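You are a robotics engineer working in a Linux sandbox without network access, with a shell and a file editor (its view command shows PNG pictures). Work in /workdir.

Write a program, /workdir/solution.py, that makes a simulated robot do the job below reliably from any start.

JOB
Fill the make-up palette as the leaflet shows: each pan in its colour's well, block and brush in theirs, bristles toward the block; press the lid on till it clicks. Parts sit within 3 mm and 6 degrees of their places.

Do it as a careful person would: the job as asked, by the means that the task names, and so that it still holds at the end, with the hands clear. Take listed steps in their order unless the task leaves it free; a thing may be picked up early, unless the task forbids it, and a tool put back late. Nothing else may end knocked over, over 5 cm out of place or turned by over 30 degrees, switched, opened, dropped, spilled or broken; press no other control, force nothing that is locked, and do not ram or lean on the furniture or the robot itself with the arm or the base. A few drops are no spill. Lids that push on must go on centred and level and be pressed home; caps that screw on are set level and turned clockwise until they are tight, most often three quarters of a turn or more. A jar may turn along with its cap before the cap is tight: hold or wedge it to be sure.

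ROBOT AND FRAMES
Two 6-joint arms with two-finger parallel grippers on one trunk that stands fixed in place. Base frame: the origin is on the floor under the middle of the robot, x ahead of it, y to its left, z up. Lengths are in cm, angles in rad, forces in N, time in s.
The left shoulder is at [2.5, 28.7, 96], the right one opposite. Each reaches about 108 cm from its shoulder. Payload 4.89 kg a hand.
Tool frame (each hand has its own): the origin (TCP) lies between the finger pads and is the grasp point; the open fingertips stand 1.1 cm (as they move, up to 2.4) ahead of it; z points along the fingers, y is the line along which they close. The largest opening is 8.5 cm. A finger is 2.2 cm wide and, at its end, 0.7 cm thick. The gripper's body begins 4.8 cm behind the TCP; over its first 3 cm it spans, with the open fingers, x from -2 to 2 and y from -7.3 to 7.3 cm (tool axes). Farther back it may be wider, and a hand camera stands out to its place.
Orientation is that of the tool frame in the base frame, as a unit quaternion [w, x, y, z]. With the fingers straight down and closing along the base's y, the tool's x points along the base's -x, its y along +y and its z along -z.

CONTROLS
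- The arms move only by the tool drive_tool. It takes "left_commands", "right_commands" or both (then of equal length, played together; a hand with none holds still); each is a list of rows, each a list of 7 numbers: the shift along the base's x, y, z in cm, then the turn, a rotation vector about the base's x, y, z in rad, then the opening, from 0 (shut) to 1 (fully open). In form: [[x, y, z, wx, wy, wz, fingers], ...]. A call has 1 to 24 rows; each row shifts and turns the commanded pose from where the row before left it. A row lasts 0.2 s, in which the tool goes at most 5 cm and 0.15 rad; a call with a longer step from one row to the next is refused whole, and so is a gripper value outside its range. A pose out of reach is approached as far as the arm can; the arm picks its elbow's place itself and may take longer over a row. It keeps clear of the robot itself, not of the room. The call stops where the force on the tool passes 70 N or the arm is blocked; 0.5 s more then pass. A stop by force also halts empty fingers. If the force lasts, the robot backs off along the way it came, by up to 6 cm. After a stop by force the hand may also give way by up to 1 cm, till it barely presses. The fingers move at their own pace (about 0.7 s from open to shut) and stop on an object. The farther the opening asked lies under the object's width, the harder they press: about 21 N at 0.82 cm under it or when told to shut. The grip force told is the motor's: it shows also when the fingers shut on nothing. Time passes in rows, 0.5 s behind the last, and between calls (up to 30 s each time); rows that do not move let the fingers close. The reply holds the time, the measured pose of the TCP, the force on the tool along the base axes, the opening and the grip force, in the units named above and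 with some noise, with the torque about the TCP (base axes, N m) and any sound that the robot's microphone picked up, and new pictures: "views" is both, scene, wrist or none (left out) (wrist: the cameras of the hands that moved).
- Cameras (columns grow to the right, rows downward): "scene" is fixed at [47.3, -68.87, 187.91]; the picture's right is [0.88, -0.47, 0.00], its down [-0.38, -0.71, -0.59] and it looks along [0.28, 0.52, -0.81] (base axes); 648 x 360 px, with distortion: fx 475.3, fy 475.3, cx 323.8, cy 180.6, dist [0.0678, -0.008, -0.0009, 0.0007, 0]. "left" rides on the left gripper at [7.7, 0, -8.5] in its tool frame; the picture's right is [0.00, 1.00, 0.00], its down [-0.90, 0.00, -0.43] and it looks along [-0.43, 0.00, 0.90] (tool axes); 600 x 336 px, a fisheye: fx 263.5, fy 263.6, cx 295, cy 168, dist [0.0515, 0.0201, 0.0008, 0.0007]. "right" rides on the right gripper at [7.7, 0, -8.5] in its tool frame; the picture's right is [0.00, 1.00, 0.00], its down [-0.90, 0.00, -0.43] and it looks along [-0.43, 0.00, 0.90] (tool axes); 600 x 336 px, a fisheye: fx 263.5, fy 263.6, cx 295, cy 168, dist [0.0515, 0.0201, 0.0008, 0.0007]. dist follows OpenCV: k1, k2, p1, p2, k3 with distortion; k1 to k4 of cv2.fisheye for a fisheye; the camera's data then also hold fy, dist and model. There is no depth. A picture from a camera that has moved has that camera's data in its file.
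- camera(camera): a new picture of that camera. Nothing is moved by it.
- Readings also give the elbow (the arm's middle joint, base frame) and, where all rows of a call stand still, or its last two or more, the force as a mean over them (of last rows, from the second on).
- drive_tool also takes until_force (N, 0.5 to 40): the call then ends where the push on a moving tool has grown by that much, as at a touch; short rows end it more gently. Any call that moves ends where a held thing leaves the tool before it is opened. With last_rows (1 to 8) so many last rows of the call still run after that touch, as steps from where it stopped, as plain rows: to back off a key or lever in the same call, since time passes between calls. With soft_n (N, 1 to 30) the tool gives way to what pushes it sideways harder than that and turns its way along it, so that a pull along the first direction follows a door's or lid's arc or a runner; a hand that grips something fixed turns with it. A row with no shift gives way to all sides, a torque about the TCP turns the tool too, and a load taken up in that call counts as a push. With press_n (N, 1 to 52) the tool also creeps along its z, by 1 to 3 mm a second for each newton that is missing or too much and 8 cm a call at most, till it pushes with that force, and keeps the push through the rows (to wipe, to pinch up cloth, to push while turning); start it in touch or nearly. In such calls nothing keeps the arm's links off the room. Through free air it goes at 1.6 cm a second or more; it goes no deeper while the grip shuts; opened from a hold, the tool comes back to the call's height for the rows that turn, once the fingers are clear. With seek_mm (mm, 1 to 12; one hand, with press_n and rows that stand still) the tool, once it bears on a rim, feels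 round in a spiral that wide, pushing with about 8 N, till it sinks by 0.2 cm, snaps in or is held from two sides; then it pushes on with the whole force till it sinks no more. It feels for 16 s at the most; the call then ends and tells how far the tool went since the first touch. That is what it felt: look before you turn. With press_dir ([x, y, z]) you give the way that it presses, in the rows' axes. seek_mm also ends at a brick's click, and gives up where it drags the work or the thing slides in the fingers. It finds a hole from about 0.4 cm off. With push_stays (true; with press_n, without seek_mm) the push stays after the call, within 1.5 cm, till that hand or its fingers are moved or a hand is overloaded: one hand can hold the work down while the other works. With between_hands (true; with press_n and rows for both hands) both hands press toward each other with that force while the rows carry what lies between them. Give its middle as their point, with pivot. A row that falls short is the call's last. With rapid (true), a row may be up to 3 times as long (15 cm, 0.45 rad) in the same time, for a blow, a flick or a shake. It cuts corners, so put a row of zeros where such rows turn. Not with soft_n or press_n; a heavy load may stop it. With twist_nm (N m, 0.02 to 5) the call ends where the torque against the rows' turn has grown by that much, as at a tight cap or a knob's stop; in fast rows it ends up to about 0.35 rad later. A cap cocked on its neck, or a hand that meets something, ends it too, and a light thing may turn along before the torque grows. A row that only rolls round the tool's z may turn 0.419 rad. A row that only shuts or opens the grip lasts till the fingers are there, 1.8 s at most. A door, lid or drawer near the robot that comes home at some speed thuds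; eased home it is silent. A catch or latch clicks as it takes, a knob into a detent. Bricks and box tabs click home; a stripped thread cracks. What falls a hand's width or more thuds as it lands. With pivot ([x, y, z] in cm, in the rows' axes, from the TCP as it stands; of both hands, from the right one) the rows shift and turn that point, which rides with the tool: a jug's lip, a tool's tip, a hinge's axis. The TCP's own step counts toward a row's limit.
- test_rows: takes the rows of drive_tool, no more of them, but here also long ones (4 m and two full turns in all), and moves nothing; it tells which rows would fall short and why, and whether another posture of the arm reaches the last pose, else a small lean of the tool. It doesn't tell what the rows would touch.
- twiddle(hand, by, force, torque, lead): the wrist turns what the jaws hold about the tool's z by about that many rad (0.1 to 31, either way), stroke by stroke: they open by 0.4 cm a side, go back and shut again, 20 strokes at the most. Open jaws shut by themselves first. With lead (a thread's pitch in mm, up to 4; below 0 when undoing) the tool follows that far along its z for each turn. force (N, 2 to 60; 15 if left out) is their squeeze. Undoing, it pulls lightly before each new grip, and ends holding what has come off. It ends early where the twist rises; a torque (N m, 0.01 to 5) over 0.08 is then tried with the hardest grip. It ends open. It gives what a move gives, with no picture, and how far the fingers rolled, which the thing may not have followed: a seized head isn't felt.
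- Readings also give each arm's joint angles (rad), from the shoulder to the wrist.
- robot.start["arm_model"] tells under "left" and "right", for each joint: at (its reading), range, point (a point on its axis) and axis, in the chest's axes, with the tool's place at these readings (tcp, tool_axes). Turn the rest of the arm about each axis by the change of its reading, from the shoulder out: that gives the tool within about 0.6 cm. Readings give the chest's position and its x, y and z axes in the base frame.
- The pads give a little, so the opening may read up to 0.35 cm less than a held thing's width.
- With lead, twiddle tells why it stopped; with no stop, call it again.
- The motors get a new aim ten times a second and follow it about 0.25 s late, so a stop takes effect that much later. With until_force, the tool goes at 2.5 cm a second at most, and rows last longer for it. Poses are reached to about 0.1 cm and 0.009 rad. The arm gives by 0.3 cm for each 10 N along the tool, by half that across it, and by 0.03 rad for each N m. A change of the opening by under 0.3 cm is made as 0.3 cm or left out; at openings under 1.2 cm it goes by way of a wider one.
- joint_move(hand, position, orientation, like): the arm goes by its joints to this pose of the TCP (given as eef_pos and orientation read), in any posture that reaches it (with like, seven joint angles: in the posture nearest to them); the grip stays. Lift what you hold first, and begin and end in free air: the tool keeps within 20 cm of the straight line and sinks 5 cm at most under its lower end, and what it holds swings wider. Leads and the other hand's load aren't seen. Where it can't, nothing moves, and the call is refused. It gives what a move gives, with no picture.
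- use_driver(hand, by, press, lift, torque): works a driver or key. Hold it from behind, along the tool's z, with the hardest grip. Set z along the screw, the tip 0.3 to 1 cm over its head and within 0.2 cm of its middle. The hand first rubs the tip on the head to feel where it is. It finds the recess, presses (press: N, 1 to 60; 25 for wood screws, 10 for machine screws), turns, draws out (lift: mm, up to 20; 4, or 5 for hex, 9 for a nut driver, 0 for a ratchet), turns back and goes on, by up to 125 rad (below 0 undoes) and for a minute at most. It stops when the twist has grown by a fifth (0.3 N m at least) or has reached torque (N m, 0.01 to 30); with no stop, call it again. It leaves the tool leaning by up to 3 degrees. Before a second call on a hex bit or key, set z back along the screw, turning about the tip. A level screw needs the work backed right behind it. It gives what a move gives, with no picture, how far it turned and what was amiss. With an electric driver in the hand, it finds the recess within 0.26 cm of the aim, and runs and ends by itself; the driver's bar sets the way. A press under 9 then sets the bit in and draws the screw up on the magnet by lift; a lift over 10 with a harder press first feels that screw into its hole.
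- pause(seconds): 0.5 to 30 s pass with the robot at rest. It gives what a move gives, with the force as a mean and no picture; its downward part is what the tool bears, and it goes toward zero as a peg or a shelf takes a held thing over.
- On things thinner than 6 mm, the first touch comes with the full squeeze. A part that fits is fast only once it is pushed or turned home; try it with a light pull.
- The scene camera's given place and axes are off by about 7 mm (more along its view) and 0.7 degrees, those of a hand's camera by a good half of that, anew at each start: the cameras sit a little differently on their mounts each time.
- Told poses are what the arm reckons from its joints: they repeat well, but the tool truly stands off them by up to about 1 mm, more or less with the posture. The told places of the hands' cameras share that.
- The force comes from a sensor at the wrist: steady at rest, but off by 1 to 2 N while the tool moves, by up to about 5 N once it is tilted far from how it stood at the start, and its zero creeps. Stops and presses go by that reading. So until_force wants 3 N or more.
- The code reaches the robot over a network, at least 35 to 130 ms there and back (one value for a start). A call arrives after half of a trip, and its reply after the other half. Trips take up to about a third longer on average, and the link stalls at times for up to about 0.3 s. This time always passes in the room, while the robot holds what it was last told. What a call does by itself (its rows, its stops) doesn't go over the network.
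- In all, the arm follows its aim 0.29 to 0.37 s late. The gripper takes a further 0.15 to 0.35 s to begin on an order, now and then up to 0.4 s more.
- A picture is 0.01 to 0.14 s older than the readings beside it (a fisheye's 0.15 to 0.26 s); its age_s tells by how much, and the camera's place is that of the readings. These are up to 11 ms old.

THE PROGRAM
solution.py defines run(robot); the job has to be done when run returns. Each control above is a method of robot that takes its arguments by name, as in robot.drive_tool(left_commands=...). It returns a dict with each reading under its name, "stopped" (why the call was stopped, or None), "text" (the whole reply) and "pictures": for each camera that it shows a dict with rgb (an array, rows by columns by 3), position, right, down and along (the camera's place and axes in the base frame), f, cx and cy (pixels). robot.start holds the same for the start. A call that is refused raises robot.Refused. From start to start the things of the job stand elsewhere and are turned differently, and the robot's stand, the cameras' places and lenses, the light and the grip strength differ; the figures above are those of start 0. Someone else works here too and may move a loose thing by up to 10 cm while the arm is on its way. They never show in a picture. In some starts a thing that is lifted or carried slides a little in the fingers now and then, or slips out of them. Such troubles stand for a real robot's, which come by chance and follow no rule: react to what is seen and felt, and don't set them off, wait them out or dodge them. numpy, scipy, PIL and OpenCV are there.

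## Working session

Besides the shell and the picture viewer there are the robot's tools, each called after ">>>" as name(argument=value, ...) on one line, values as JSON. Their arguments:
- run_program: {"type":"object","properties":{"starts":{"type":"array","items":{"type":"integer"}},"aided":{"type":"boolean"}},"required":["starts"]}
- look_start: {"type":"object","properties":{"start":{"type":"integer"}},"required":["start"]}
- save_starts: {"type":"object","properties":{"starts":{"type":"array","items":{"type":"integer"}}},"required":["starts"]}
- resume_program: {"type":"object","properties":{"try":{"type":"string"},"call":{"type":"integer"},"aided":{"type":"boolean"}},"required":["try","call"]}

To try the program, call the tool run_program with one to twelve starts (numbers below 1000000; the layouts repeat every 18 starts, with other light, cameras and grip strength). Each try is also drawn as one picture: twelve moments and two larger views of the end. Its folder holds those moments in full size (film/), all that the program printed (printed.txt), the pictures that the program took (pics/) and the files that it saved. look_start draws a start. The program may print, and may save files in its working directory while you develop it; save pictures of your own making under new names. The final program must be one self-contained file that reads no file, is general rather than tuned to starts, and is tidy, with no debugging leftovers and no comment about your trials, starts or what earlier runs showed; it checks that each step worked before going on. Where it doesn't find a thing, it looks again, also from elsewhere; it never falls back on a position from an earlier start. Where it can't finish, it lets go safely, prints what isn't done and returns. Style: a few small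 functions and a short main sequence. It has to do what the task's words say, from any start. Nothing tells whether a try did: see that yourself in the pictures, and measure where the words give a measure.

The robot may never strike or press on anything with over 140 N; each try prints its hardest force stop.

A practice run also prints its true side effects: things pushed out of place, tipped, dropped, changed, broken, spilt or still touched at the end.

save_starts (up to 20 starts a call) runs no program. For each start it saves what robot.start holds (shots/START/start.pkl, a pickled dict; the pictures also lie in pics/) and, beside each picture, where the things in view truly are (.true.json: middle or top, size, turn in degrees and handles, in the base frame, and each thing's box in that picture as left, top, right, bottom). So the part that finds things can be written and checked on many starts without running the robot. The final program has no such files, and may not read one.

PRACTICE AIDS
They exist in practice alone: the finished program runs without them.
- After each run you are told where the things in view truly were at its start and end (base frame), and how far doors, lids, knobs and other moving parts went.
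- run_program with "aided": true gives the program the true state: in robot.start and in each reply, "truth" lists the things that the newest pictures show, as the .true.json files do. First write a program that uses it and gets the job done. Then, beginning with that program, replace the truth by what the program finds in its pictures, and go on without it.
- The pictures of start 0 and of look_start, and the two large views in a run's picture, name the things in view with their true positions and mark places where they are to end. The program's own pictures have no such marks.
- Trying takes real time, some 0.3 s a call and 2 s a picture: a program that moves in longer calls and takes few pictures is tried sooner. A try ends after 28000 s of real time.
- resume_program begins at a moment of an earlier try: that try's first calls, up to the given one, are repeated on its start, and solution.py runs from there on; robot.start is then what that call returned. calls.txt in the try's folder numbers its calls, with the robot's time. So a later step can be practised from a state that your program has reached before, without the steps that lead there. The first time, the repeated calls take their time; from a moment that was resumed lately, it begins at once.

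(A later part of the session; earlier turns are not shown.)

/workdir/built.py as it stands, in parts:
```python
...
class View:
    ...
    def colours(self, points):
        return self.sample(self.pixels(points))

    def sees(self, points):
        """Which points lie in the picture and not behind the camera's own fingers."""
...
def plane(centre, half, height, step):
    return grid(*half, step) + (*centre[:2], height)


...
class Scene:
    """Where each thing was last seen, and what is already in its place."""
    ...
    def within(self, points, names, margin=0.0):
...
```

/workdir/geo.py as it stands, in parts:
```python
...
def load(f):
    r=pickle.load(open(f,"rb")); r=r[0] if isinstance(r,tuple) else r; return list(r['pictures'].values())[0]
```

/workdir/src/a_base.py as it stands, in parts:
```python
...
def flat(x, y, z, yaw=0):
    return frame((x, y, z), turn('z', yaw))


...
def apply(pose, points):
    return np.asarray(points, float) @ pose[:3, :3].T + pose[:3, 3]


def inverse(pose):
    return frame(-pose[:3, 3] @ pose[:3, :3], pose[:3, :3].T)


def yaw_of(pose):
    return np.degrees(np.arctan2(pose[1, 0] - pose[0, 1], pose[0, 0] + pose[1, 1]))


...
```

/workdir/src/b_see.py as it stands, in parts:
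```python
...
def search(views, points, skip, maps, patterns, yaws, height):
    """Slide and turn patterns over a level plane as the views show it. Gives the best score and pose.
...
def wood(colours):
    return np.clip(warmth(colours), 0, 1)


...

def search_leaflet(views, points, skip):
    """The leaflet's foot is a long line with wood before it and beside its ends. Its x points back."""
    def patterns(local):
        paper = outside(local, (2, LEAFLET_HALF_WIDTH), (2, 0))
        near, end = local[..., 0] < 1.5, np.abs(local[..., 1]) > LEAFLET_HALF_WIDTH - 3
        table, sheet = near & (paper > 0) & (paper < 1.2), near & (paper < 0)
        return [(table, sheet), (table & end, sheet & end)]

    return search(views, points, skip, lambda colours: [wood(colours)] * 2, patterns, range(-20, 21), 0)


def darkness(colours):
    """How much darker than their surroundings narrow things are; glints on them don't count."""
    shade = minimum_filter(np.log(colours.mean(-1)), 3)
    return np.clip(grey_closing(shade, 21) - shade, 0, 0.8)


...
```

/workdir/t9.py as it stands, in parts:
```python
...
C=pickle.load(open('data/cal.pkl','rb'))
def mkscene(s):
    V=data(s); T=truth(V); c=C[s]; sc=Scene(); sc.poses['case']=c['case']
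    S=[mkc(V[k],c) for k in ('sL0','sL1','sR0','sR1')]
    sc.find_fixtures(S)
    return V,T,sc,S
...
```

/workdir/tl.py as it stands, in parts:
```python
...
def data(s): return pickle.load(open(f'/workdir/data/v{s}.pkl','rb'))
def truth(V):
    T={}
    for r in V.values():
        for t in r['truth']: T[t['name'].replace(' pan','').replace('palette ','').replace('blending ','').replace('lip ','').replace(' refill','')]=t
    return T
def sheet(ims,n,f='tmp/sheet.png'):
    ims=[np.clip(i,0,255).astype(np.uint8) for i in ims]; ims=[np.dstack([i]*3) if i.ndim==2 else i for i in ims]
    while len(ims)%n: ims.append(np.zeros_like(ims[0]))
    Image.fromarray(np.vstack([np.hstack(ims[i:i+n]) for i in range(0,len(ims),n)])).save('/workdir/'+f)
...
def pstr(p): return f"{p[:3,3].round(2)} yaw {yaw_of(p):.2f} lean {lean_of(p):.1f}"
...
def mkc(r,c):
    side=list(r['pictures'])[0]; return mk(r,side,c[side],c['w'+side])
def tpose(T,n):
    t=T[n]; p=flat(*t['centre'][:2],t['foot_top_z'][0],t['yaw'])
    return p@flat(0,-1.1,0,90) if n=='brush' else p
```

```bash
cd /workdir && cat src/e_plan.py t9.py; cat solution.py
```

```text
# ------------------------------------------------------------------- planning

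Grip = namedtuple('Grip', 'tool width opening cost')
Move = namedtuple('Move', 'arm grip source target final cost')
HOVER = 3.2


def grip_pose(yaw, tilt, along, height, width):
    """The tool in a part's frame, with the fingertips' lowest corner at `height`."""
    axes = tool_axes(0, tilt)
    corner = np.array([0.026 * tilt - 1.1, 0, height])
    return flat(along, 0, 0, yaw) @ frame(corner - axes @ (1.1, 0, tip_length(width)), axes)


def grips(name, final):
    """The ways to hold a thing; with `final`, those that leave room to set it into its place."""
    width = SIZE[name][1]
    if name == 'lid':
        ways = [(0, 0, 2.6, 1.0, 0)]
    elif name == 'brush':
        ways = [(yaw, 0.43, 0.2, width, 0) for yaw in (0, 180)]
        if not final:
            ways += [(yaw, along, height, width, 0.3 + height) for yaw in (0, 180) for along in (-1.6, 0, 1.6) for height in (0.2, 0.9)]
            ways += [(yaw, 1.1, 0.2, BRISTLE_TIP + 2.5, 3) for yaw in (90, -90)]
    else:
        ways = [(0, 0, 0.58, width, 0), (0, 0, 0.95, width, 4 if name in PANS else 1.5)]
        if not final:
            ways.append((0, 0, 0.3, width, -0.2))
    return [Grip(grip_pose(yaw, tilt, along, height, span), span, span + play,
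                 cost + 0.02 * tilt + 0.05 * max(tilt - 20, 0) + 1.5 * (play < 0.8))
            for yaw, along, height, span, cost in ways for tilt in range(0, 36, 5) for play in (0.9, 0.5)]


def variants(name, pose):
    return [pose @ flat(0, 0, 0, yaw) for yaw in range(0, 360, SAME_AFTER[name])]


def stances(arm, name, poses, grip, gap):
    """For each of the thing's poses that the arm can take with this grip: the cost and the pose."""
    hand, options = hand_points(gap), []
    for pose in poses:
        tool = pose @ grip.tool
        if arm.reaches(tool) and arm.reaches(raised(tool, HOVER)):
            room = arm.scene.clearance(apply(tool, hand), but=name)
            if room > 0.05:
                winding = abs(arm.angles(tool)[0] - arm.heading(tool)) / 200
                options.append((6 * max(0.5 - room, 0) + winding, pose))
    return min(options, key=lambda option: option[0], default=None)


def pairs(arms, name, poses, final, release=False):
    """All arms and grips that work at one of these poses, with the cost and that pose."""
    found = {}
    for arm, (index, grip) in itertools.product(arms, enumerate(grips(name, final))):
        stance = stances(arm, name, poses, grip, grip.width + 0.5 if release else grip.opening)
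        if stance:
            found[arm, index] = grip, *stance
    return found


def cheapest(moves):
    return min(moves, key=lambda move: move.cost, default=None)


def direct(name, pose, endings, banned=()):
    """The best single move from a pose into the thing's place."""
    moves = []
    for (arm, _), (grip, end_cost, target) in endings.items():
        start = stances(arm, name, [p for p in variants(name, pose) if allowed(p @ grip.tool, banned)], grip, grip.opening)
        if start:
            moves.append(Move(arm, grip, start[1], target, True, grip.cost + start[0] + end_cost))
    return cheapest(moves)


def allowed(tool, banned):
    return all(np.abs(tool[:3] - other[:3]).max() > 0.2 for other in banned)


def relay_spots(scene, arms, name):
    """Bare spots with room all round, those first that both arms reach best."""
    others = [other for other in scene.poses if other != name]
    room = np.min([scene.obstacles(other, scene.spots) for other in others], axis=0)
    stretch = np.max([np.linalg.norm(scene.spots[:, :2] - arm.shoulder[:2], axis=1) for arm in arms], axis=0)
    order = np.argsort(stretch + 12 * np.maximum(6 - room, 0))
    return scene.spots[order[:1]]


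def relay(arms, name, pose, endings, banned):
    """The best move to a bare spot from where a second move ends in the thing's place."""
    scene, moves = arms[0].scene, []
    starts = pairs(arms, name, variants(name, pose), final=False)
    starts = sorted(((arm, *way) for (arm, _), way in starts.items() if allowed(way[2] @ way[0].tool, banned)),
                    key=lambda start: start[1].cost + start[2])
    for spot, yaw in itertools.product(relay_spots(scene, arms, name), range(0, SAME_AFTER[name], 30)):
        stop = flat(*spot, yaw_of(scene.seat(name)) + yaw)
        onward = direct(name, stop, endings)
        for arm, grip, cost, source in starts:
            end = stances(arm, name, variants(name, stop), grip, grip.width + 0.5)
            if end:
                moves.append(Move(arm, grip, source, end[1], False, 1.5 + grip.cost + cost + end[0] + (onward.cost if onward else 20)))
                break
    return cheapest(moves)


def plan(arms, name, banned):
    """The next move of a thing: into its place, or to a spot from where that is easier."""
    scene = arms[0].scene
    pose = scene.poses[name]
    endings = pairs(arms, name, variants(name, scene.seat(name)), final=True, release=True)
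    best = direct(name, pose, endings, banned) if lean_of(pose) < 12 else None
    easiest = min((grip.cost + cost for grip, cost, _ in endings.values()), default=0)
    if name != 'lid' and (not best or best.cost > easiest + 2):
        best = cheapest(filter(None, [best, relay(arms, name, pose, endings, banned)]))
    if not best:
        raise Trouble(f'no way to take the {name}')
    return best
from tl import *
import time,types
C=pickle.load(open('data/cal.pkl','rb'))
def mkscene(s):
    V=data(s); T=truth(V); c=C[s]; sc=Scene(); sc.poses['case']=c['case']
    S=[mkc(V[k],c) for k in ('sL0','sL1','sR0','sR1')]
    sc.find_fixtures(S)
    return V,T,sc,S
def desc(m):
    a=m.arm.angles(m.source@m.grip.tool); b=m.arm.angles(m.target@m.grip.tool)
    return f"{m.arm.side[0].upper()}{a[1]:.0f}/{a[0]:.0f}>{b[0]:.0f}c{m.cost:.1f}"+('w' if m.grip.width>5 else '')
if __name__=='__main__':
  for s in map(int,sys.argv[1:] or range(18)):
    V,T,sc,S=mkscene(s)
    for n in PARTS: sc.poses[n]=tpose(T,n)
    if s==4: sc.poses['brown']=frame((77.75,-11.55,75.05),turn('y',-31)@turn('z',-2))
    arms=[Arm(types.SimpleNamespace(start=V['start']),side,sc) for side in ('left','right')]
    txt=''; t=time.time()
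    for n in PARTS+['lid']:
        txt+=f' {n[:3]}:'
        for k in range(3):
            try: m=plan(arms,n,[])
            except Trouble as e: txt+='FAIL'; break
            txt+=desc(m)+('' if m.final else ',')
            sc.poses[n]=m.target
            if m.final: break
        sc.seated.add(n)
    print(s,relay_spots(sc,arms,'red')[0,:2].round(),txt,f'{time.time()-t:.0f}s',flush=True)
import numpy as np, cv2, pickle, time
from collections import namedtuple
from scipy.spatial.transform import Rotation
UP=np.array([0.,0,1])
def turn(axis,deg): return Rotation.from_euler(axis,deg,degrees=True).as_matrix()
def tool_axes(yaw,tilt): return turn('z',yaw)@turn('y',180-tilt)
class Arm:
    def __init__(s,robot,side):
        s.robot,s.side,s.reading,s.grip=robot,side,robot.start,1.0
        m=robot.start['arm_model'][side]; P=np.array(m['point']); A=np.array(m['axis'])
        off=lambda a,b,ax: np.linalg.norm(np.cross(a-b,ax))
        s.base=P[0]+robot.start['chest position']
        s.span=off(P[3],P[1],A[1])+off(P[4],P[3],A[1])
        s.offset=(P[5]-P[0])@A[1]; s.wrist=off(P[5],P[6],A[6]); s.hand=abs((m['tcp']-P[5])@A[6])
        s.yaw=0.
        pic=robot.start['pictures'][side]; p,R=s.pose()
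        s.cam=R.T@(pic['position']-p); s.cam_dir=R.T@pic['along']
    def pose(s):
        w,x,y,z=s.reading[s.side+'_orientation']
        return np.array(s.reading[s.side+'_eef_pos']),Rotation.from_quat([x,y,z,w]).as_matrix()
    def slack(s,p,yaw,tilt):
        z=tool_axes(yaw,tilt)[:,2]; W=p-s.hand*z-s.base
        h=np.arctan2(W[1],W[0])-np.arcsin(s.offset/np.hypot(W[0],W[1])); n=np.array([-np.sin(h),np.cos(h),0])
        a=np.cross(z,n); V=W-s.wrist*a/np.linalg.norm(a)-s.offset*n
        return s.span-np.linalg.norm(V)
    def go(s,p,yaw,tilt,**kw):
        p0,R0=s.pose(); R=tool_axes(yaw,tilt); d=p-p0; w=Rotation.from_matrix(R@R0.T).as_rotvec()
        n=int(max(1,np.ceil(np.linalg.norm(d)/4.9),np.ceil(np.linalg.norm(w)/0.145)))
        rows=[[*map(float,d/n),*map(float,w/n),s.grip]]*n+[[0,0,0,0,0,0,s.grip]]*2
        s.reading=s.robot.drive_tool(**{s.side+'_commands':rows},**kw)
        e=s.pose()[0]-p
        if np.abs(e).max()>.25: print('ERR',s.side,p,e,s.reading['text'][-300:])
        return s.reading
    def look(s,point,dist,yaw=0,tilts=(-5,0,5,10,15,20,25,30,35,40,45)):
        for tilt in tilts:
            p=point-tool_axes(yaw,tilt)@(s.cam+dist*s.cam_dir)
            if s.slack(p,yaw,tilt)>1.5: break
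        return s.go(p,yaw,tilt,views='wrist'),tilt
def run(robot):
    T={t['name']:t for t in robot.start['truth']}
    c=np.array(T['palette case']['centre']); L,R=Arm(robot,'left'),Arm(robot,'right'); out={'start':robot.start}
    def shot(name,arm,*a,**k):
        r,t=arm.look(*a,**k); out[name]=r
    shot('sR0',R,c+[-12,-27,0],27); shot('sR1',R,c+[5,-27,0],27)
    b=np.array(T['lip brush']['centre']); shot('brush',R,b,17,yaw=20)
    b=np.array(T['white pan']['centre']); shot('white',R,b,17,yaw=10)
    b=np.array(T['brown pan']['centre']); shot('brown',R,b,17,yaw=-25)
    R.go(np.array([60,-40,100.]),0,0)
    shot('sL0',L,c+[-12,27,0],27); shot('sL1',L,c+[5,27,0],27)
    b=np.array(T['blending block']['centre']); shot('block',L,b,17,yaw=-10)
    b=np.array(T['beige pan']['centre']); shot('beige',L,b,17,yaw=15)
    shot('c0',L,c,20,yaw=30); shot('c1',L,c,19,yaw=-50,tilts=(0,5,10,15,20,25));shot('c2',L,c,19,yaw=-10,tilts=(25,30))
    b=np.array(T['palette lid']['centre']); shot('lid',L,b,20,yaw=-60)
    pickle.dump(out,open('views.pkl','wb'))
```

```bash
cd /workdir && (python3 t9.py 1 2 3 5 6 7 8 9 > tmp/t9a.txt 2>&1 &  python3 t9.py 10 11 12 13 14 15 16 17 > tmp/t9b.txt 2>&1; wait); cat tmp/t9a.txt tmp/t9b.txt; cat t8.py; cat t1.py
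```

```text
1 [61. -0.]  bla:L15/-13>1c0.5 bro:R15/-65>1c1.0 bei:L5/46>1c0.7 whi:L20/-77>1c1.0 pin:R0/-10>1c0.2 red:L0/-78>1c0.8 ora:R10/-21>1c0.7 yel:L0/3>1c0.4 pur:R0/-1>1c0.1 blu:L-0/12>1c0.5 tea:L0/1>1c0.4 gre:R20/-2>1c0.9 bru:R0/84>1c0.5 blo:L25/6>1c2.4 lid:R5/85>91c0.8 5s
2 [62. -1.]  bla:L-0/-13>-1c0.2 bro:R15/92>89c1.6 bei:L0/92>-91c0.8 whi:R15/-81>89c1.1 pin:L0/-10>-1c0.1 red:L25/-66>-1c3.0 ora:R10/-1>-1c0.6 yel:L5/3>-1c0.5 pur:L0/-1>-1c0.2 blu:L5/-37>-1c0.7 tea:L10/33>-1c0.7 gre:FAIL bru:R5/50>29c2.5,L-0/-151>-1c0.6 blo:L10/11>-1c1.2 lid:L0/-87>-91c0.8 8s
3 [63.  0.]  bla:L5/44>-3c0.3 bro:R0/64>57c2.2,L5/-33>-3c0.5 bei:L0/8>-3c0.4 whi:L-0/13>-3c0.5 pin:L0/-10>-3c0.1 red:L-0/9>-3c0.4 ora:L25/-45>-3c1.1 yel:L30/19>-3c4.0 pur:L0/-1>-3c0.2 blu:L-0/12>-3c0.4 tea:L0/1>-3c0.3 gre:R20/30>27c2.3,L0/-63>-3c0.5 bru:R20/-5>27c6.1w,L0/-63>-3c0.2 blo:L10/-0>-3c2.5 lid:L0/-83>-93c0.8 8s
5 [69. -1.]  bla:L20/-13>4c0.6 bro:L30/-15>4c1.6 bei:L20/32>4c0.9 whi:L25/-71>4c1.3 pin:L15/-10>4c0.5 red:L5/9>4c0.5 ora:L20/20>4c1.0 yel:L0/2>4c0.4 pur:L0/-1>4c0.2 blu:L-0/12>4c0.4 tea:L0/-30>4c0.5 gre:L35/11>4c2.0 bru:FAIL blo:L30/-13>4c4.7 lid:L10/-94>-86c1.0 4s
6 [65. -7.]  bla:L10/-13>-1c0.4 bro:R30/74>-1c2.0 bei:L20/142>-1c2.1 whi:L10/-77>-1c0.8 pin:R5/-10>-1c0.3 red:L-0/9>-1c0.4 ora:R20/34>-1c1.0 yel:L0/-57>-1c0.7 pur:R0/-1>-1c0.2 blu:L-0/12>-1c0.4 tea:L0/1>-1c0.4 gre:R15/-2>-1c0.8 bru:FAIL blo:L15/-27>-1c1.5 lid:L0/-88>-91c0.7 5s
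7 [64.  2.]  bla:L5/-1>0c0.2 bro:L5/16>0c0.7 bei:L0/101>0c0.7 whi:L25/-47>0c1.2 pin:L-0/-8>0c0.1 red:L-0/9>0c0.4 ora:L15/-2>0c0.8 yel:L0/3>0c0.4 pur:L0/1>0c0.2 blu:L15/7>0c0.7 tea:L0/1>0c0.4 gre:L5/13>0c0.6 bru:R20/86>0c0.9 blo:L10/6>0c1.2 lid:L0/-92>-90c0.8 4s
8 [73.  1.]  bla:L20/76>0c0.8 bro:L15/-108>0c1.1 bei:L10/3>0c0.6 whi:L25/-41>0c1.1 pin:L15/-10>0c0.4 red:L25/76>0c1.5 ora:R-0/34>30c2.0,L0/-60>0c0.5 yel:L-0/-8>0c0.4 pur:L0/-1>0c0.2 blu:L-0/12>0c0.4 tea:L5/-87>0c0.9 gre:L35/11>0c2.0 bru:R30/84>0c1.6 blo:L20/13>0c1.7 lid:L10/-84>-90c1.0 5s
9 [66.  1.]  bla:L25/-13>-3c0.9 bro:R0/28>57c2.4,L20/-33>-3c0.8 bei:L15/0>-3c0.7 whi:R30/112>27c4.1,L15/-63>-3c0.8 pin:L20/-10>-3c0.6 red:L10/9>-3c0.6 ora:R35/-19>-3c2.1 yel:L20/-49>-3c1.1 pur:R10/-1>-3c0.4 blu:L15/-95>-3c3.7 tea:L0/-77>-3c0.7 gre:R35/11>-3c1.9 bru:R25/84>-3c1.3 blo:L30/6>-3c2.7 lid:L25/-88>-93c1.6 6s
10 [64. -7.]  bla:L20/45>-4c1.2 bro:L15/-76>-4c0.8 bei:L0/59>-4c0.5 whi:L0/-73>-4c0.5 pin:L0/-6>-4c0.1 red:L-0/9>-4c0.3 ora:L25/-76>-4c2.0 yel:L0/62>-4c0.5 pur:L0/3>-4c0.2 blu:L15/-14>-4c0.8 tea:L-0/-27>-4c0.5 gre:L25/-24>-4c1.1 bru:L15/-10>116c2.8,L0/-64>-4c0.2 blo:L5/6>-4c1.1 lid:L0/-94>-94c0.8 6s
11 [64. -1.]  bla:L-0/-12>0c0.2 bro:L0/-76>0c0.5 bei:L0/41>0c0.4 whi:L20/-59>0c0.9 pin:L0/-10>0c0.1 red:L-0/9>0c0.3 ora:L20/-12>0c0.9 yel:L0/94>0c0.7 pur:L0/-1>0c0.1 blu:L25/16>0c1.4 tea:L0/-6>0c0.4 gre:L20/6>0c0.9 bru:FAIL blo:L15/-13>0c1.4 lid:L0/-91>-90c0.8 5s
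12 [65. -1.]  bla:L0/-78>-2c0.5 bro:R0/20>28c1.9,L0/-62>-2c0.5 bei:L0/80>-2c0.7 whi:L-0/13>-2c0.5 pin:L0/-10>-2c0.1 red:L-0/9>-2c0.4 ora:L20/7>-2c0.9 yel:L0/19>-2c0.3 pur:L0/-1>-2c0.2 blu:L0/5>-2c0.6 tea:L0/1>-2c0.3 gre:L30/-74>-2c1.7 bru:R20/5>-2c6.0w,R0/88>-2c0.5 blo:L5/6>-2c1.1 lid:L0/-89>-92c0.8 7s
13 [62.  4.]  bla:L15/-13>0c0.5 bro:L25/-76>0c1.4 bei:L20/78>0c1.8 whi:L35/-30>0c1.8 pin:L10/-10>0c0.4 red:L20/-112>0c1.4 ora:L25/-107>0c1.5 yel:L25/49>0c2.3 pur:L0/-1>0c0.2 blu:L20/10>0c0.8 tea:L0/59>0c0.7 gre:R25/11>0c1.2 bru:R0/84>0c0.5 blo:L20/6>0c1.7 lid:L5/-85>-90c0.8 4s
14 [66.  0.]  bla:L20/-13>-1c0.6 bro:L15/-33>-1c0.7 bei:L10/0>-1c0.6 whi:R25/109>29c4.7,L10/-61>-1c0.7 pin:L15/-10>-1c0.4 red:L10/-69>-1c0.9 ora:R0/-4>29c1.9,L0/-61>-1c0.5 yel:L0/-22>-1c0.5 pur:L0/-1>-1c0.2 blu:L20/-138>-1c1.5 tea:L10/86>-1c1.0 gre:L35/11>-1c2.0 bru:R30/84>-1c1.6 blo:L20/6>-1c1.6 lid:L10/-93>-91c1.0 5s
15 [64. -0.]  bla:L-0/-13>3c0.2 bro:L10/3>3c0.7 bei:L0/54>3c0.5 whi:L0/-98>3c0.7 pin:L0/-10>3c0.1 red:L0/-30>3c0.5 ora:R20/-103>33c3.1,L0/-57>3c0.5 yel:L15/66>3c0.8 pur:L0/-1>3c0.2 blu:L-0/12>3c0.3 tea:L0/91>3c0.7 gre:R30/41>33c3.1,L0/-57>3c0.5 bru:R5/67>33c2.6,L0/-147>3c0.7 blo:L30/-2>3c2.9 lid:L0/-86>-87c0.8 8s
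16 [66.  3.]  bla:L5/-13>6c0.3 bro:L5/-93>6c0.8 bei:L0/-0>6c0.4 whi:L0/-59>6c0.5 pin:L0/-10>6c0.1 red:L15/-70>6c1.1 ora:L15/-43>6c0.7 yel:L0/39>6c0.4 pur:L0/-1>6c0.2 blu:L15/125>6c1.3 tea:L15/-70>6c1.1 gre:L10/11>6c0.7 bru:R20/84>6c0.9 blo:L10/6>6c1.2 lid:L0/-91>-84c0.8 4s
17 [67.  5.]  bla:L20/-15>4c0.6 bro:L30/5>4c1.7 bei:L10/-2>4c0.6 whi:L10/-77>4c0.8 pin:L15/-10>4c0.5 red:L5/6>4c0.5 ora:R0/-38>34c2.1,L0/-56>4c0.5 yel:L0/1>4c0.4 pur:L0/-1>4c0.2 blu:L-0/9>4c0.4 tea:L0/10>4c0.4 gre:R5/22>34c2.0,L0/-56>4c0.5 bru:R30/84>4c1.6 blo:L25/-5>4c3.0 lid:L15/-90>-86c1.1 5s
from tl import *
C=pickle.load(open('data/cal.pkl','rb')); ims=[]
def draw(v,pose,model,c=None,r=45,k=3):
    c=v.pixels(apply(pose,[0,0,1])) if c is None else c
    M=np.array([[-k,0,k*(r+c[0])],[0,-k,k*(r+c[1])]],float); im=cv2.warpAffine(v.rgb,M,(2*r*k,2*r*k),flags=cv2.INTER_CUBIC).clip(0,255).astype(np.uint8)
    for e,sig in model(v,pose):
        for p in v.pixels(apply(pose,e[:,:3])): cv2.circle(im,tuple(np.round(M@[*p,1]).astype(int)),1,(0,255,0),-1)
    return im
if __name__=='__main__':
  for s in range(18):
    V=data(s); T=truth(V); c=C[s]; txt=''
    for n in ('white','brown','beige','block'):
        v=mkc(V[n],c); tp=tpose(T,n); pts=plane(tp[:3,3],(12,12),tp[2,3]+SIZE[n][2],.1)
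        sc,p=search_squares(v,pts,np.zeros(pts.shape[:2],bool),[n])[n]
        p,q=fit([v],p,MODEL[n],(.35,.2,.1))
        p6,q6=fit([v],p,MODEL[n],(.2,.1),SPACE)
        txt+=f'{n} {sc:.2f} {q:.2f} {(p-tp)[:2,3].round(2)} {wrap(yaw_of(p)-yaw_of(tp),90):.1f} ({lean_of(p6):.0f},{p6[2,3]-tp[2,3]:.2f}) | '
        if (n=='block' and s in (0,3,5,14,11,8)) or (n=='white' and s in (2,5,15,12)) or (s==4 and n=='brown') or (s==3 and n=='beige'): ims.append(draw(v,p,MODEL[n]))
    print(s,txt)
  V=data(4);T=truth(V); vs=[mkc(V[k],C[4]) for k in ('brown','sR0')]; print(T['brown'])
  pts=plane(T['brown']['centre'],(6,6),75.7,.1); sc,p=search_squares(vs[0],pts,np.zeros(pts.shape[:2],bool),['brown'])['brown']
  for ax,an in (('x',0),('x',25),('x',-25),('y',25),('y',-25)):
    g=p@frame((0,0,1.3),turn(ax,an))@flat(0,0,-1.3)
    p6,q=fit(vs,g,pan_model,(.6,.4,.3,.2,.1),SPACE); print(ax,an,pstr(p6),p6[:3,2].round(2),q,apply(p6,[0,0,.65]).round(2)); ims.append(draw(vs[0],p6,pan_model))
  sheet(ims,6)
from tl import *
import time
out={}
for s in range(18):
    V=data(s); T=truth(V); t=time.time()
    sc,case=search_case(mk(V['start'],'scene'),plane((85,5),(30,45),75.2,.3),range(-180,180,3)); t=time.time()-t
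    e0=(case[:2,3]-T['case']['centre'][:2]).round(1),wrap(yaw_of(case)-T['case']['yaw'])
    L=[mk(V[k]) for k in ('c0','c1','c2','sL1','lid')]
    m3,c3,q3=calibrate(L,case)
    R=[mk(V[k]) for k in ('sR0','sR1','brush')]
    m4,c4,q4=calibrate(R,c3)
    out[s]=dict(left=m3,right=m4,case=c3,wleft=plate_colour(L[:4],c3),wright=plate_colour(R,c4))
    print(s,f'{sc:.2f} {t:.1f}s',*e0,(c3[:2,3]-T['case']['centre'][:2]).round(2),f'{q3:.2f}','|',(c4-c3)[:2,3].round(2),f'{q4:.2f}',out[s]['wleft'].round(),out[s]['wright'].round())
pickle.dump(out,open('data/cal.pkl','wb'))
```

View /workdir/start0/pics/000_scene.png

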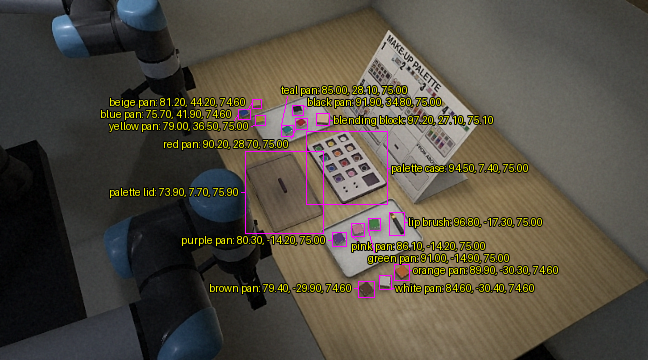

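```bash
cd /workdir && cat > t10.py <<'EOF'
from t9 import *
def top(sc,name,k=20,R=14):
    c=sc.poses[name][:3,3]; im=np.full((2*R*k,2*R*k,3),255,np.uint8)
    P=lambda p: tuple(np.round([R*k-(p[1]-c[1])*k,R*k-(p[0]-c[0])*k]).astype(int))
    for n,p in sc.poses.items():
        if n=='leaflet': q=[(0,-21,0),(0,21,0),(10,21,0),(10,-21,0)]
        elif n=='brush': q=[(-2.5,-.5,0),(2.5,-.5,0),(4.7,-.4,0),(4.7,.4,0),(2.5,.5,0),(-2.5,.5,0)]
        else: h=np.array(SIZE[n])/2; q=[(-h[0],-h[1],0),(h[0],-h[1],0),(h[0],h[1],0),(-h[0],h[1],0)]
        cv2.polylines(im,[np.array([P(x) for x in apply(p,q)])],True,(255,0,0) if n==name else (0,0,0),1)
        cv2.putText(im,n,P(p[:3,3]),0,.4,(0,0,255))
    return im
if __name__=='__main__':
  ims=[]
  for s,name in ((2,'green'),(5,'brush'),(6,'brush'),(11,'brush'),(12,'brush'),(3,'brush')):
    V,T,sc,S=mkscene(s)
    for n in PARTS: sc.poses[n]=tpose(T,n)
    print(s,name,pstr(sc.poses[name]),T[name]['foot_top_z'],'leaf',pstr(sc.poses['leaflet']),[ (pstr(sc.poses[t])) for t in TRAYS])
    ims.append(top(sc,name,15))
  sheet(ims,3)
EOF
python3 t10.py
```

```text
2 green [ 99.8 -14.2  74. ] yaw -121.00 lean 0.0 [74.0, 75.3] leaf [99.39  5.54 74.  ] yaw 0.00 lean 0.0 ['[83.52 36.33 74.  ] yaw -90.06 lean 0.0', '[ 83.65 -12.39  74.  ] yaw -90.01 lean 0.0']
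5 brush [97.68 -7.65 74.4 ] yaw -73.00 lean 0.0 [74.4, 75.6] leaf [104.7   11.52  74.  ] yaw 2.00 lean 0.0 ['[87.84 36.64 74.  ] yaw -90.39 lean 0.0', '[ 89.12 -12.18  74.  ] yaw -88.28 lean 0.0']
6 brush [104.45 -17.91  74.  ] yaw -82.00 lean 0.0 [74.0, 75.2] leaf [100.2    6.88  74.  ] yaw 0.00 lean 0.0 ['[83.71 31.63 74.  ] yaw -90.09 lean 0.0', '[ 83.64 -17.64  74.  ] yaw -89.96 lean 0.0']
11 brush [96.26 -1.6  74.  ] yaw 88.00 lean 0.0 [74.0, 75.2] leaf [99.9  21.22 74.  ] yaw -3.00 lean 0.0 ['[82.38 46.52 74.  ] yaw -89.80 lean 0.0', '[83.38 -2.58 74.  ] yaw -89.76 lean 0.0']
12 brush [96.7 -9.4 74. ] yaw 95.00 lean 0.0 [74.0, 75.2] leaf [100.11  11.64  74.  ] yaw 0.00 lean 0.0 ['[83.45 36.4  74.  ] yaw -90.02 lean 0.0', '[ 83.57 -12.95  74.  ] yaw -89.98 lean 0.0']
3 brush [ 97.6 -11.   74. ] yaw -95.00 lean 0.0 [74.0, 75.2] leaf [100.09  12.07  74.  ] yaw 0.00 lean 0.0 ['[83.59 36.52 74.  ] yaw -89.94 lean 0.0', '[ 83.73 -12.69  74.  ] yaw -89.73 lean 0.0']
```

View /workdir/tmp/sheet.png

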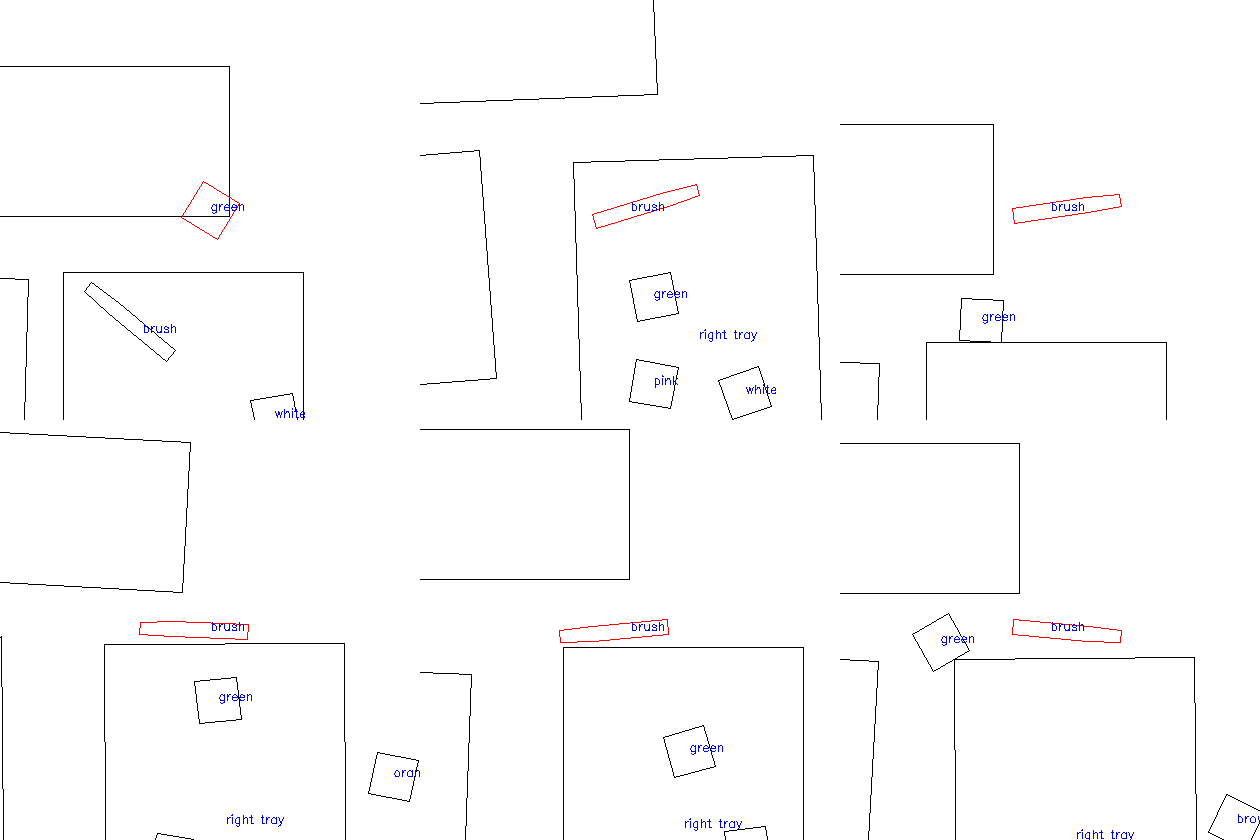

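```bash
cd /workdir && cat > t11.py <<'EOF'
from t9 import *
ims=[]
for s,k in ((2,'sR1'),(5,'brush'),(6,'brush'),(11,'brush'),(12,'brush'),(6,'sR1')):
    V=data(s); T=truth(V); ims.append(list(V[k]['pictures'].values())[0]['rgb'][::-1,::-1])
    print(s,[ (n,T[n]) for n in T if 'leaf' in n or 'tray' in n], T['green'])
sheet(ims,2)
EOF
python3 t11.py
```

```text
2 [] {'name': 'green pan', 'centre': [99.8, -14.2, 74.6], 'size': [2.8, 2.8, 1.3], 'yaw': -121.0, 'tilt': 0, 'foot_top_z': [74.0, 75.3]}
5 [] {'name': 'green pan', 'centre': [91.9, -9.2, 75.0], 'size': [2.8, 2.8, 1.3], 'yaw': -79.0, 'tilt': 0, 'foot_top_z': [74.4, 75.7]}
6 [] {'name': 'green pan', 'centre': [97.1, -13.3, 74.6], 'size': [2.8, 2.8, 1.3], 'yaw': 88.0, 'tilt': 0, 'foot_top_z': [74.0, 75.3]}
11 [('left tray', {'name': 'left refill tray', 'centre': [82.4, 46.6, 74.6], 'size': [16.0, 24.0, 1.3], 'yaw': -90.0, 'tilt': 0, 'foot_top_z': [74.0, 75.3]}), ('leaflet', {'name': 'palette leaflet', 'centre': [109.6, 20.9, 87.3], 'size': [42.0, 19.3, 26.5], 'yaw': -94.0, 'tilt': 0, 'foot_top_z': [74.0, 100.5]}), ('right tray', {'name': 'right refill tray', 'centre': [83.5, -2.5, 74.6], 'size': [16.0, 24.0, 1.3], 'yaw': -90.0, 'tilt': 0, 'foot_top_z': [74.0, 75.3]})] {'name': 'green pan', 'centre': [91.6, -2.1, 75.0], 'size': [2.8, 2.8, 1.3], 'yaw': 6.0, 'tilt': 0, 'foot_top_z': [74.4, 75.7]}
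12 [] {'name': 'green pan', 'centre': [88.6, -13.3, 75.0], 'size': [2.8, 2.8, 1.3], 'yaw': 106.0, 'tilt': 0, 'foot_top_z': [74.4, 75.7]}
6 [] {'name': 'green pan', 'centre': [97.1, -13.3, 74.6], 'size': [2.8, 2.8, 1.3], 'yaw': 88.0, 'tilt': 0, 'foot_top_z': [74.0, 75.3]}
```

View /workdir/tmp/sheet.png

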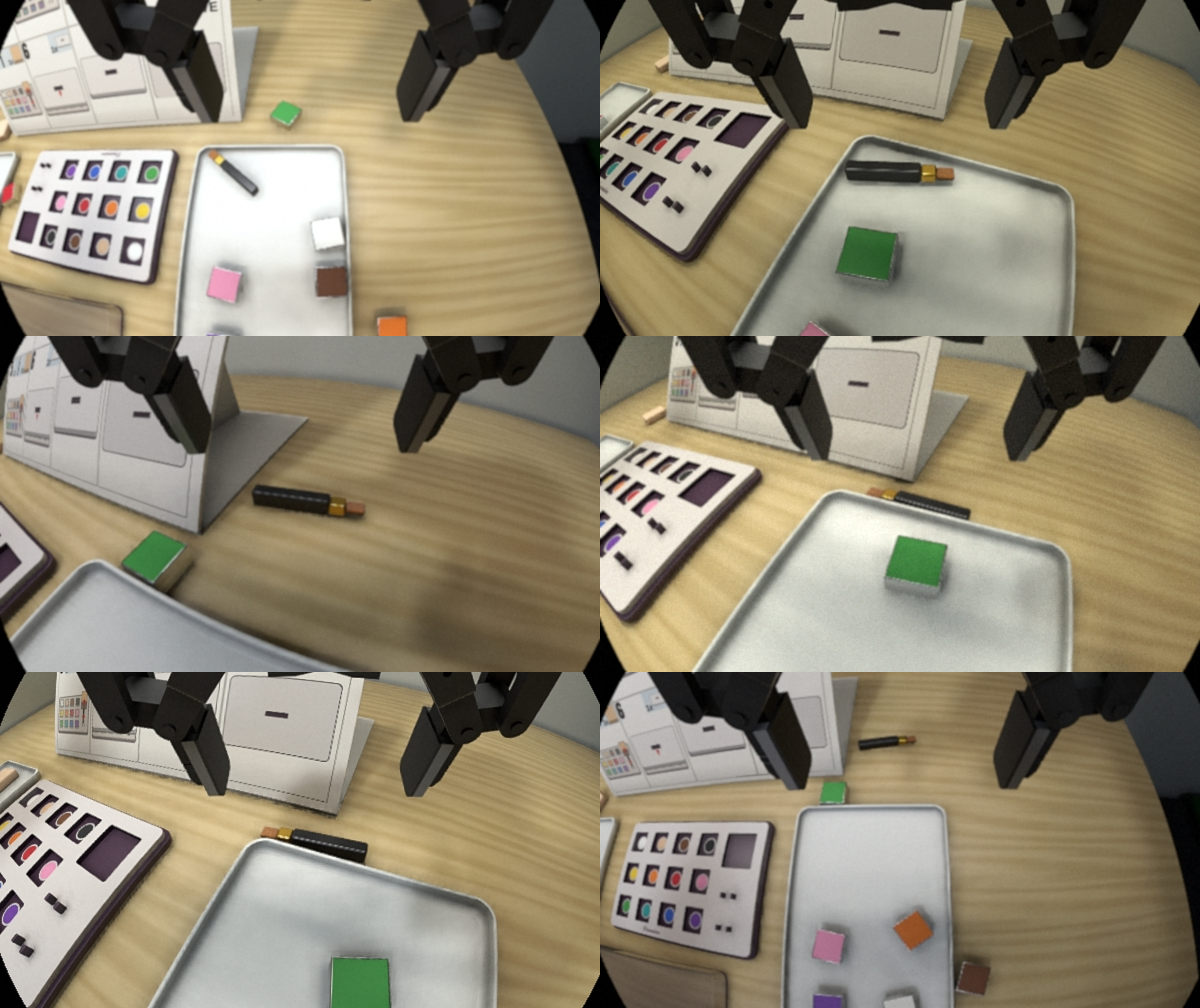

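```bash
cd /workdir && ls shots/2 shots/2/pics && cat > t12.py <<'EOF'
from t9 import *
import json
for s in range(18):
    V,T,sc,S=mkscene(s)
    L=[t for f in glob.glob(f'shots/{s}/pics/*scene*.true.json') for t in (lambda j: j if isinstance(j,list) else j.get('things',j))(json.load(open(f))) if 'leaf' in t['name']]
    p=sc.poses['leaflet']
    if L:
        t=L[0]; tp=flat(*t['centre'][:2],74,t['yaw']+90)@flat(-9.65,0,0); print(s,pstr(p),(inverse(tp)@p)[:2,3].round(1),round(yaw_of(inverse(tp)@p)), (tp-sc.poses['case'])[:2,3].round(1))
    else: print(s,pstr(p),(p-sc.poses['case'])[:2,3].round(1))
EOF
python3 t12.py
```

```text
shots/2:
pics
start.pkl

shots/2/pics:
000_left.json
000_left.png
000_left.true.json
000_right.json
000_right.png
000_right.true.json
000_scene.json
000_scene.png
000_scene.true.json
0 [104.97   7.21  74.  ] yaw 0.00 lean 0.0 [10.5 -0.2]
1 [98.01  7.25 74.  ] yaw 1.00 lean 0.0 [11.2  6.5]
2 [99.39  5.54 74.  ] yaw 0.00 lean 0.0 [11.5 -4.8]
3 [100.09  12.07  74.  ] yaw 0.00 lean 0.0 [11.5 -1. ]
4 [100.01  23.6   74.  ] yaw 1.00 lean 0.0 [12.5  1.2]
5 [104.7   11.52  74.  ] yaw 2.00 lean 0.0 [11.5 -2.5]
6 [100.2    6.88  74.  ] yaw 0.00 lean 0.0 [13.2  1. ]
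7 [99.11 16.43 74.  ] yaw 1.00 lean 0.0 [10.8  1.8]
8 [105.16  11.77  74.  ] yaw 0.00 lean 0.0 [11.8 -2.5]
9 [104.49   5.99  74.  ] yaw -3.00 lean 0.0 [12.   0.2]
10 [100.02  23.8   74.  ] yaw -2.00 lean 0.0 [11.8  6. ]
11 [99.9  21.22 74.  ] yaw -3.00 lean 0.0 [11.8 -3.2]
12 [100.11  11.64  74.  ] yaw 0.00 lean 0.0 [13.5 -2. ]
13 [100.02   9.01  74.  ] yaw 0.00 lean 0.0 [10.  2.]
14 [103.38  18.83  74.  ] yaw 1.00 lean 0.0 [11.   7.5]
15 [100.27  21.91  74.  ] yaw -1.00 lean 0.0 [12.5  1.2]
16 [100.01  16.62  74.  ] yaw 0.00 lean 0.0 [10.5 -1.5]
17 [105.05  13.47  74.  ] yaw 5.00 lean 0.0 [12.2  3.2]
```

```bash
cd /workdir && python3 -c "
import json
j=json.load(open('shots/2/pics/000_scene.true.json')); print(type(j), str(j)[:1500])
"; cat > t12.py <<'EOF'
from t9 import *
import json
ims=[]
for s in range(18):
    V,T,sc,S=mkscene(s)
    p=sc.poses['leaflet']; c=sc.poses['case'][:3,3]
    pts=plane(c+(12,0,0),(8,40),74,.14)
    seen=[v.sees(pts) for v in S]
    im=sum(v.colours(pts)*m[...,None] for v,m in zip(S,seen))/np.maximum(sum(seen),1)[...,None]*200
    im=np.ascontiguousarray(im.transpose(1,0,2)[::-1,::-1]).clip(0,255).astype(np.uint8)
    for q in apply(p,[(0,-21,0),(0,21,0)]):
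        u=(q-pts[-1,-1])/.14; cv2.circle(im,(int(-u[1]),int(-u[0])),3,(255,0,0),-1)
    cv2.putText(im,str(s),(5,20),0,.6,(0,0,255),2)
    ims.append(im)
sheet(ims,2)
EOF
python3 t12.py
```

```text
<class 'dict'> {'time_s': 0.0, 'things': [{'name': 'palette case', 'centre': [88.0, 10.4, 75.0], 'size': [24.4, 15.2, 2.0], 'yaw': 89.0, 'tilt': 0, 'foot_top_z': [74.0, 76.0], 'box': [284, 148, 377, 218]}, {'name': 'white pan', 'centre': [86.0, -18.5, 75.0], 'size': [2.8, 2.8, 1.3], 'yaw': 9.0, 'tilt': 0, 'foot_top_z': [74.4, 75.7], 'box': [388, 129, 400, 139]}, {'name': 'beige pan', 'centre': [80.8, 46.8, 74.6], 'size': [2.8, 2.8, 1.3], 'yaw': -88.0, 'tilt': 0, 'foot_top_z': [74.0, 75.3], 'box': [241, 273, 259, 290]}, {'name': 'brown pan', 'centre': [81.5, -18.7, 75.0], 'size': [2.8, 2.8, 1.3], 'yaw': -88.0, 'tilt': 0, 'foot_top_z': [74.4, 75.7], 'box': [400, 134, 413, 145]}, {'name': 'black pan', 'centre': [86.9, 39.8, 75.0], 'size': [2.8, 2.8, 1.3], 'yaw': -103.0, 'tilt': 0, 'foot_top_z': [74.4, 75.7], 'box': [248, 237, 264, 253]}, {'name': 'yellow pan', 'centre': [75.3, 39.8, 75.0], 'size': [2.8, 2.8, 1.3], 'yaw': -87.0, 'tilt': 0, 'foot_top_z': [74.4, 75.7], 'box': [281, 265, 298, 283]}, {'name': 'orange pan', 'centre': [76.7, -24.1, 74.6], 'size': [2.8, 2.8, 1.3], 'yaw': -91.0, 'tilt': 0, 'foot_top_z': [74.0, 75.3], 'box': [422, 133, 434, 144]}, {'name': 'red pan', 'centre': [88.7, 26.4, 74.6], 'size': [2.8, 2.8, 1.3], 'yaw': 24.0, 'tilt': 0, 'foot_top_z': [74.0, 75.3], 'box': [283, 204, 297, 217]}, {'name': 'pink pan', 'centre': [81.1, -9.2, 75.0], 'size': [2.8, 2.8, 1.3], 'yaw': -100.0, 'tilt': 0, 'foot_top_z': [74.4, 75.7], 'box': [384, 149, 397, 161]}, {'name': 'green pan', 'centr
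```

View /workdir/tmp/sheet.png

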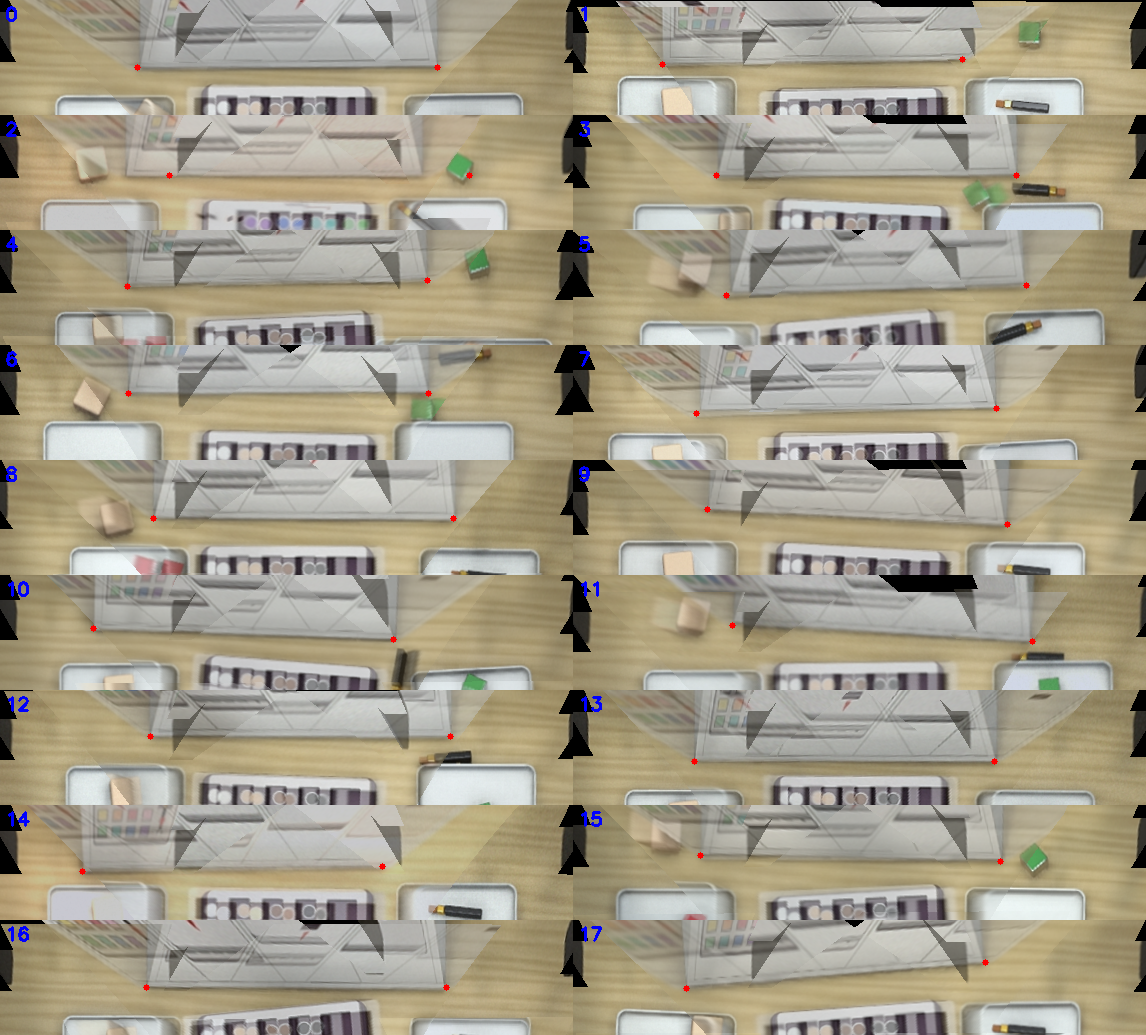

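```bash
cd /workdir && python3 - <<'EOF'
import re
p='src/b_see.py'; s=open(p).read()
a=s.index('def search_leaflet'); b=s.index('def darkness')
s=s[:a]+'''def search_leaflet(views, points, skip):
    """The leaflet's foot is a long line with wood before it and beside both ends. Its x points back."""
    def patterns(local):
        back, along = local[..., 0], local[..., 1]
        front, foot, span = np.abs(back + 0.6) < 0.6, np.abs(back - 0.6) < 0.6, np.abs(along) < LEAFLET_HALF_WIDTH
        ends = [np.abs(along - side * LEAFLET_HALF_WIDTH) < 2 for side in (-1, 1)]
        return [(front & span, foot & span)] + [(foot & end & ~span, foot & end & span) for end in ends]

    score, pose = search(views, points, skip, lambda colours: [wood(colours)] * 3, patterns, range(-20, 21), 0)
    return score ** (1 / 3), pose


'''+s[b:]
open(p,'w').write(s)
EOF
cat > t13.py <<'EOF'
from t9 import *
for s in range(18):
    V=data(s); c=C[s]; S=[mkc(V[k],c) for k in ('sL0','sL1','sR0','sR1')]
    pts=plane(c['case'][:3,3]+(12,0,0),(14,45),74,.25); sc=Scene(); sc.poses['case']=c['case']
    q,p=search_leaflet(S,pts,sc.within(pts,['case'],.3)); print(s,f'{q:.2f}',pstr(p))
EOF
python3 t13.py
```

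```text
0 0.51 [104.97   7.21  74.  ] yaw 0.00 lean 0.0
1 0.48 [98.01  6.5  74.  ] yaw 1.00 lean 0.0
2 0.41 [99.39 11.79 74.  ] yaw 0.00 lean 0.0
3 0.47 [100.09  11.82  74.  ] yaw 0.00 lean 0.0
4 0.49 [100.26  23.6   74.  ] yaw 2.00 lean 0.0
5 0.45 [104.95  11.02  74.  ] yaw 1.00 lean 0.0
6 0.52 [100.2    6.88  74.  ] yaw 0.00 lean 0.0
7 0.46 [99.36 16.18 74.  ] yaw 0.00 lean 0.0
8 0.57 [105.16  11.77  74.  ] yaw 0.00 lean 0.0
9 0.47 [104.49   5.99  74.  ] yaw -3.00 lean 0.0
10 0.59 [100.02  23.55  74.  ] yaw -2.00 lean 0.0
11 0.57 [100.15  21.47  74.  ] yaw -4.00 lean 0.0
12 0.54 [100.11  11.64  74.  ] yaw 0.00 lean 0.0
13 0.53 [100.02   9.01  74.  ] yaw 0.00 lean 0.0
14 0.41 [103.63  17.83  74.  ] yaw 0.00 lean 0.0
15 0.45 [100.27  21.91  74.  ] yaw -1.00 lean 0.0
16 0.51 [100.01  16.62  74.  ] yaw 0.00 lean 0.0
17 0.44 [105.05  13.47  74.  ] yaw 4.00 lean 0.0
```

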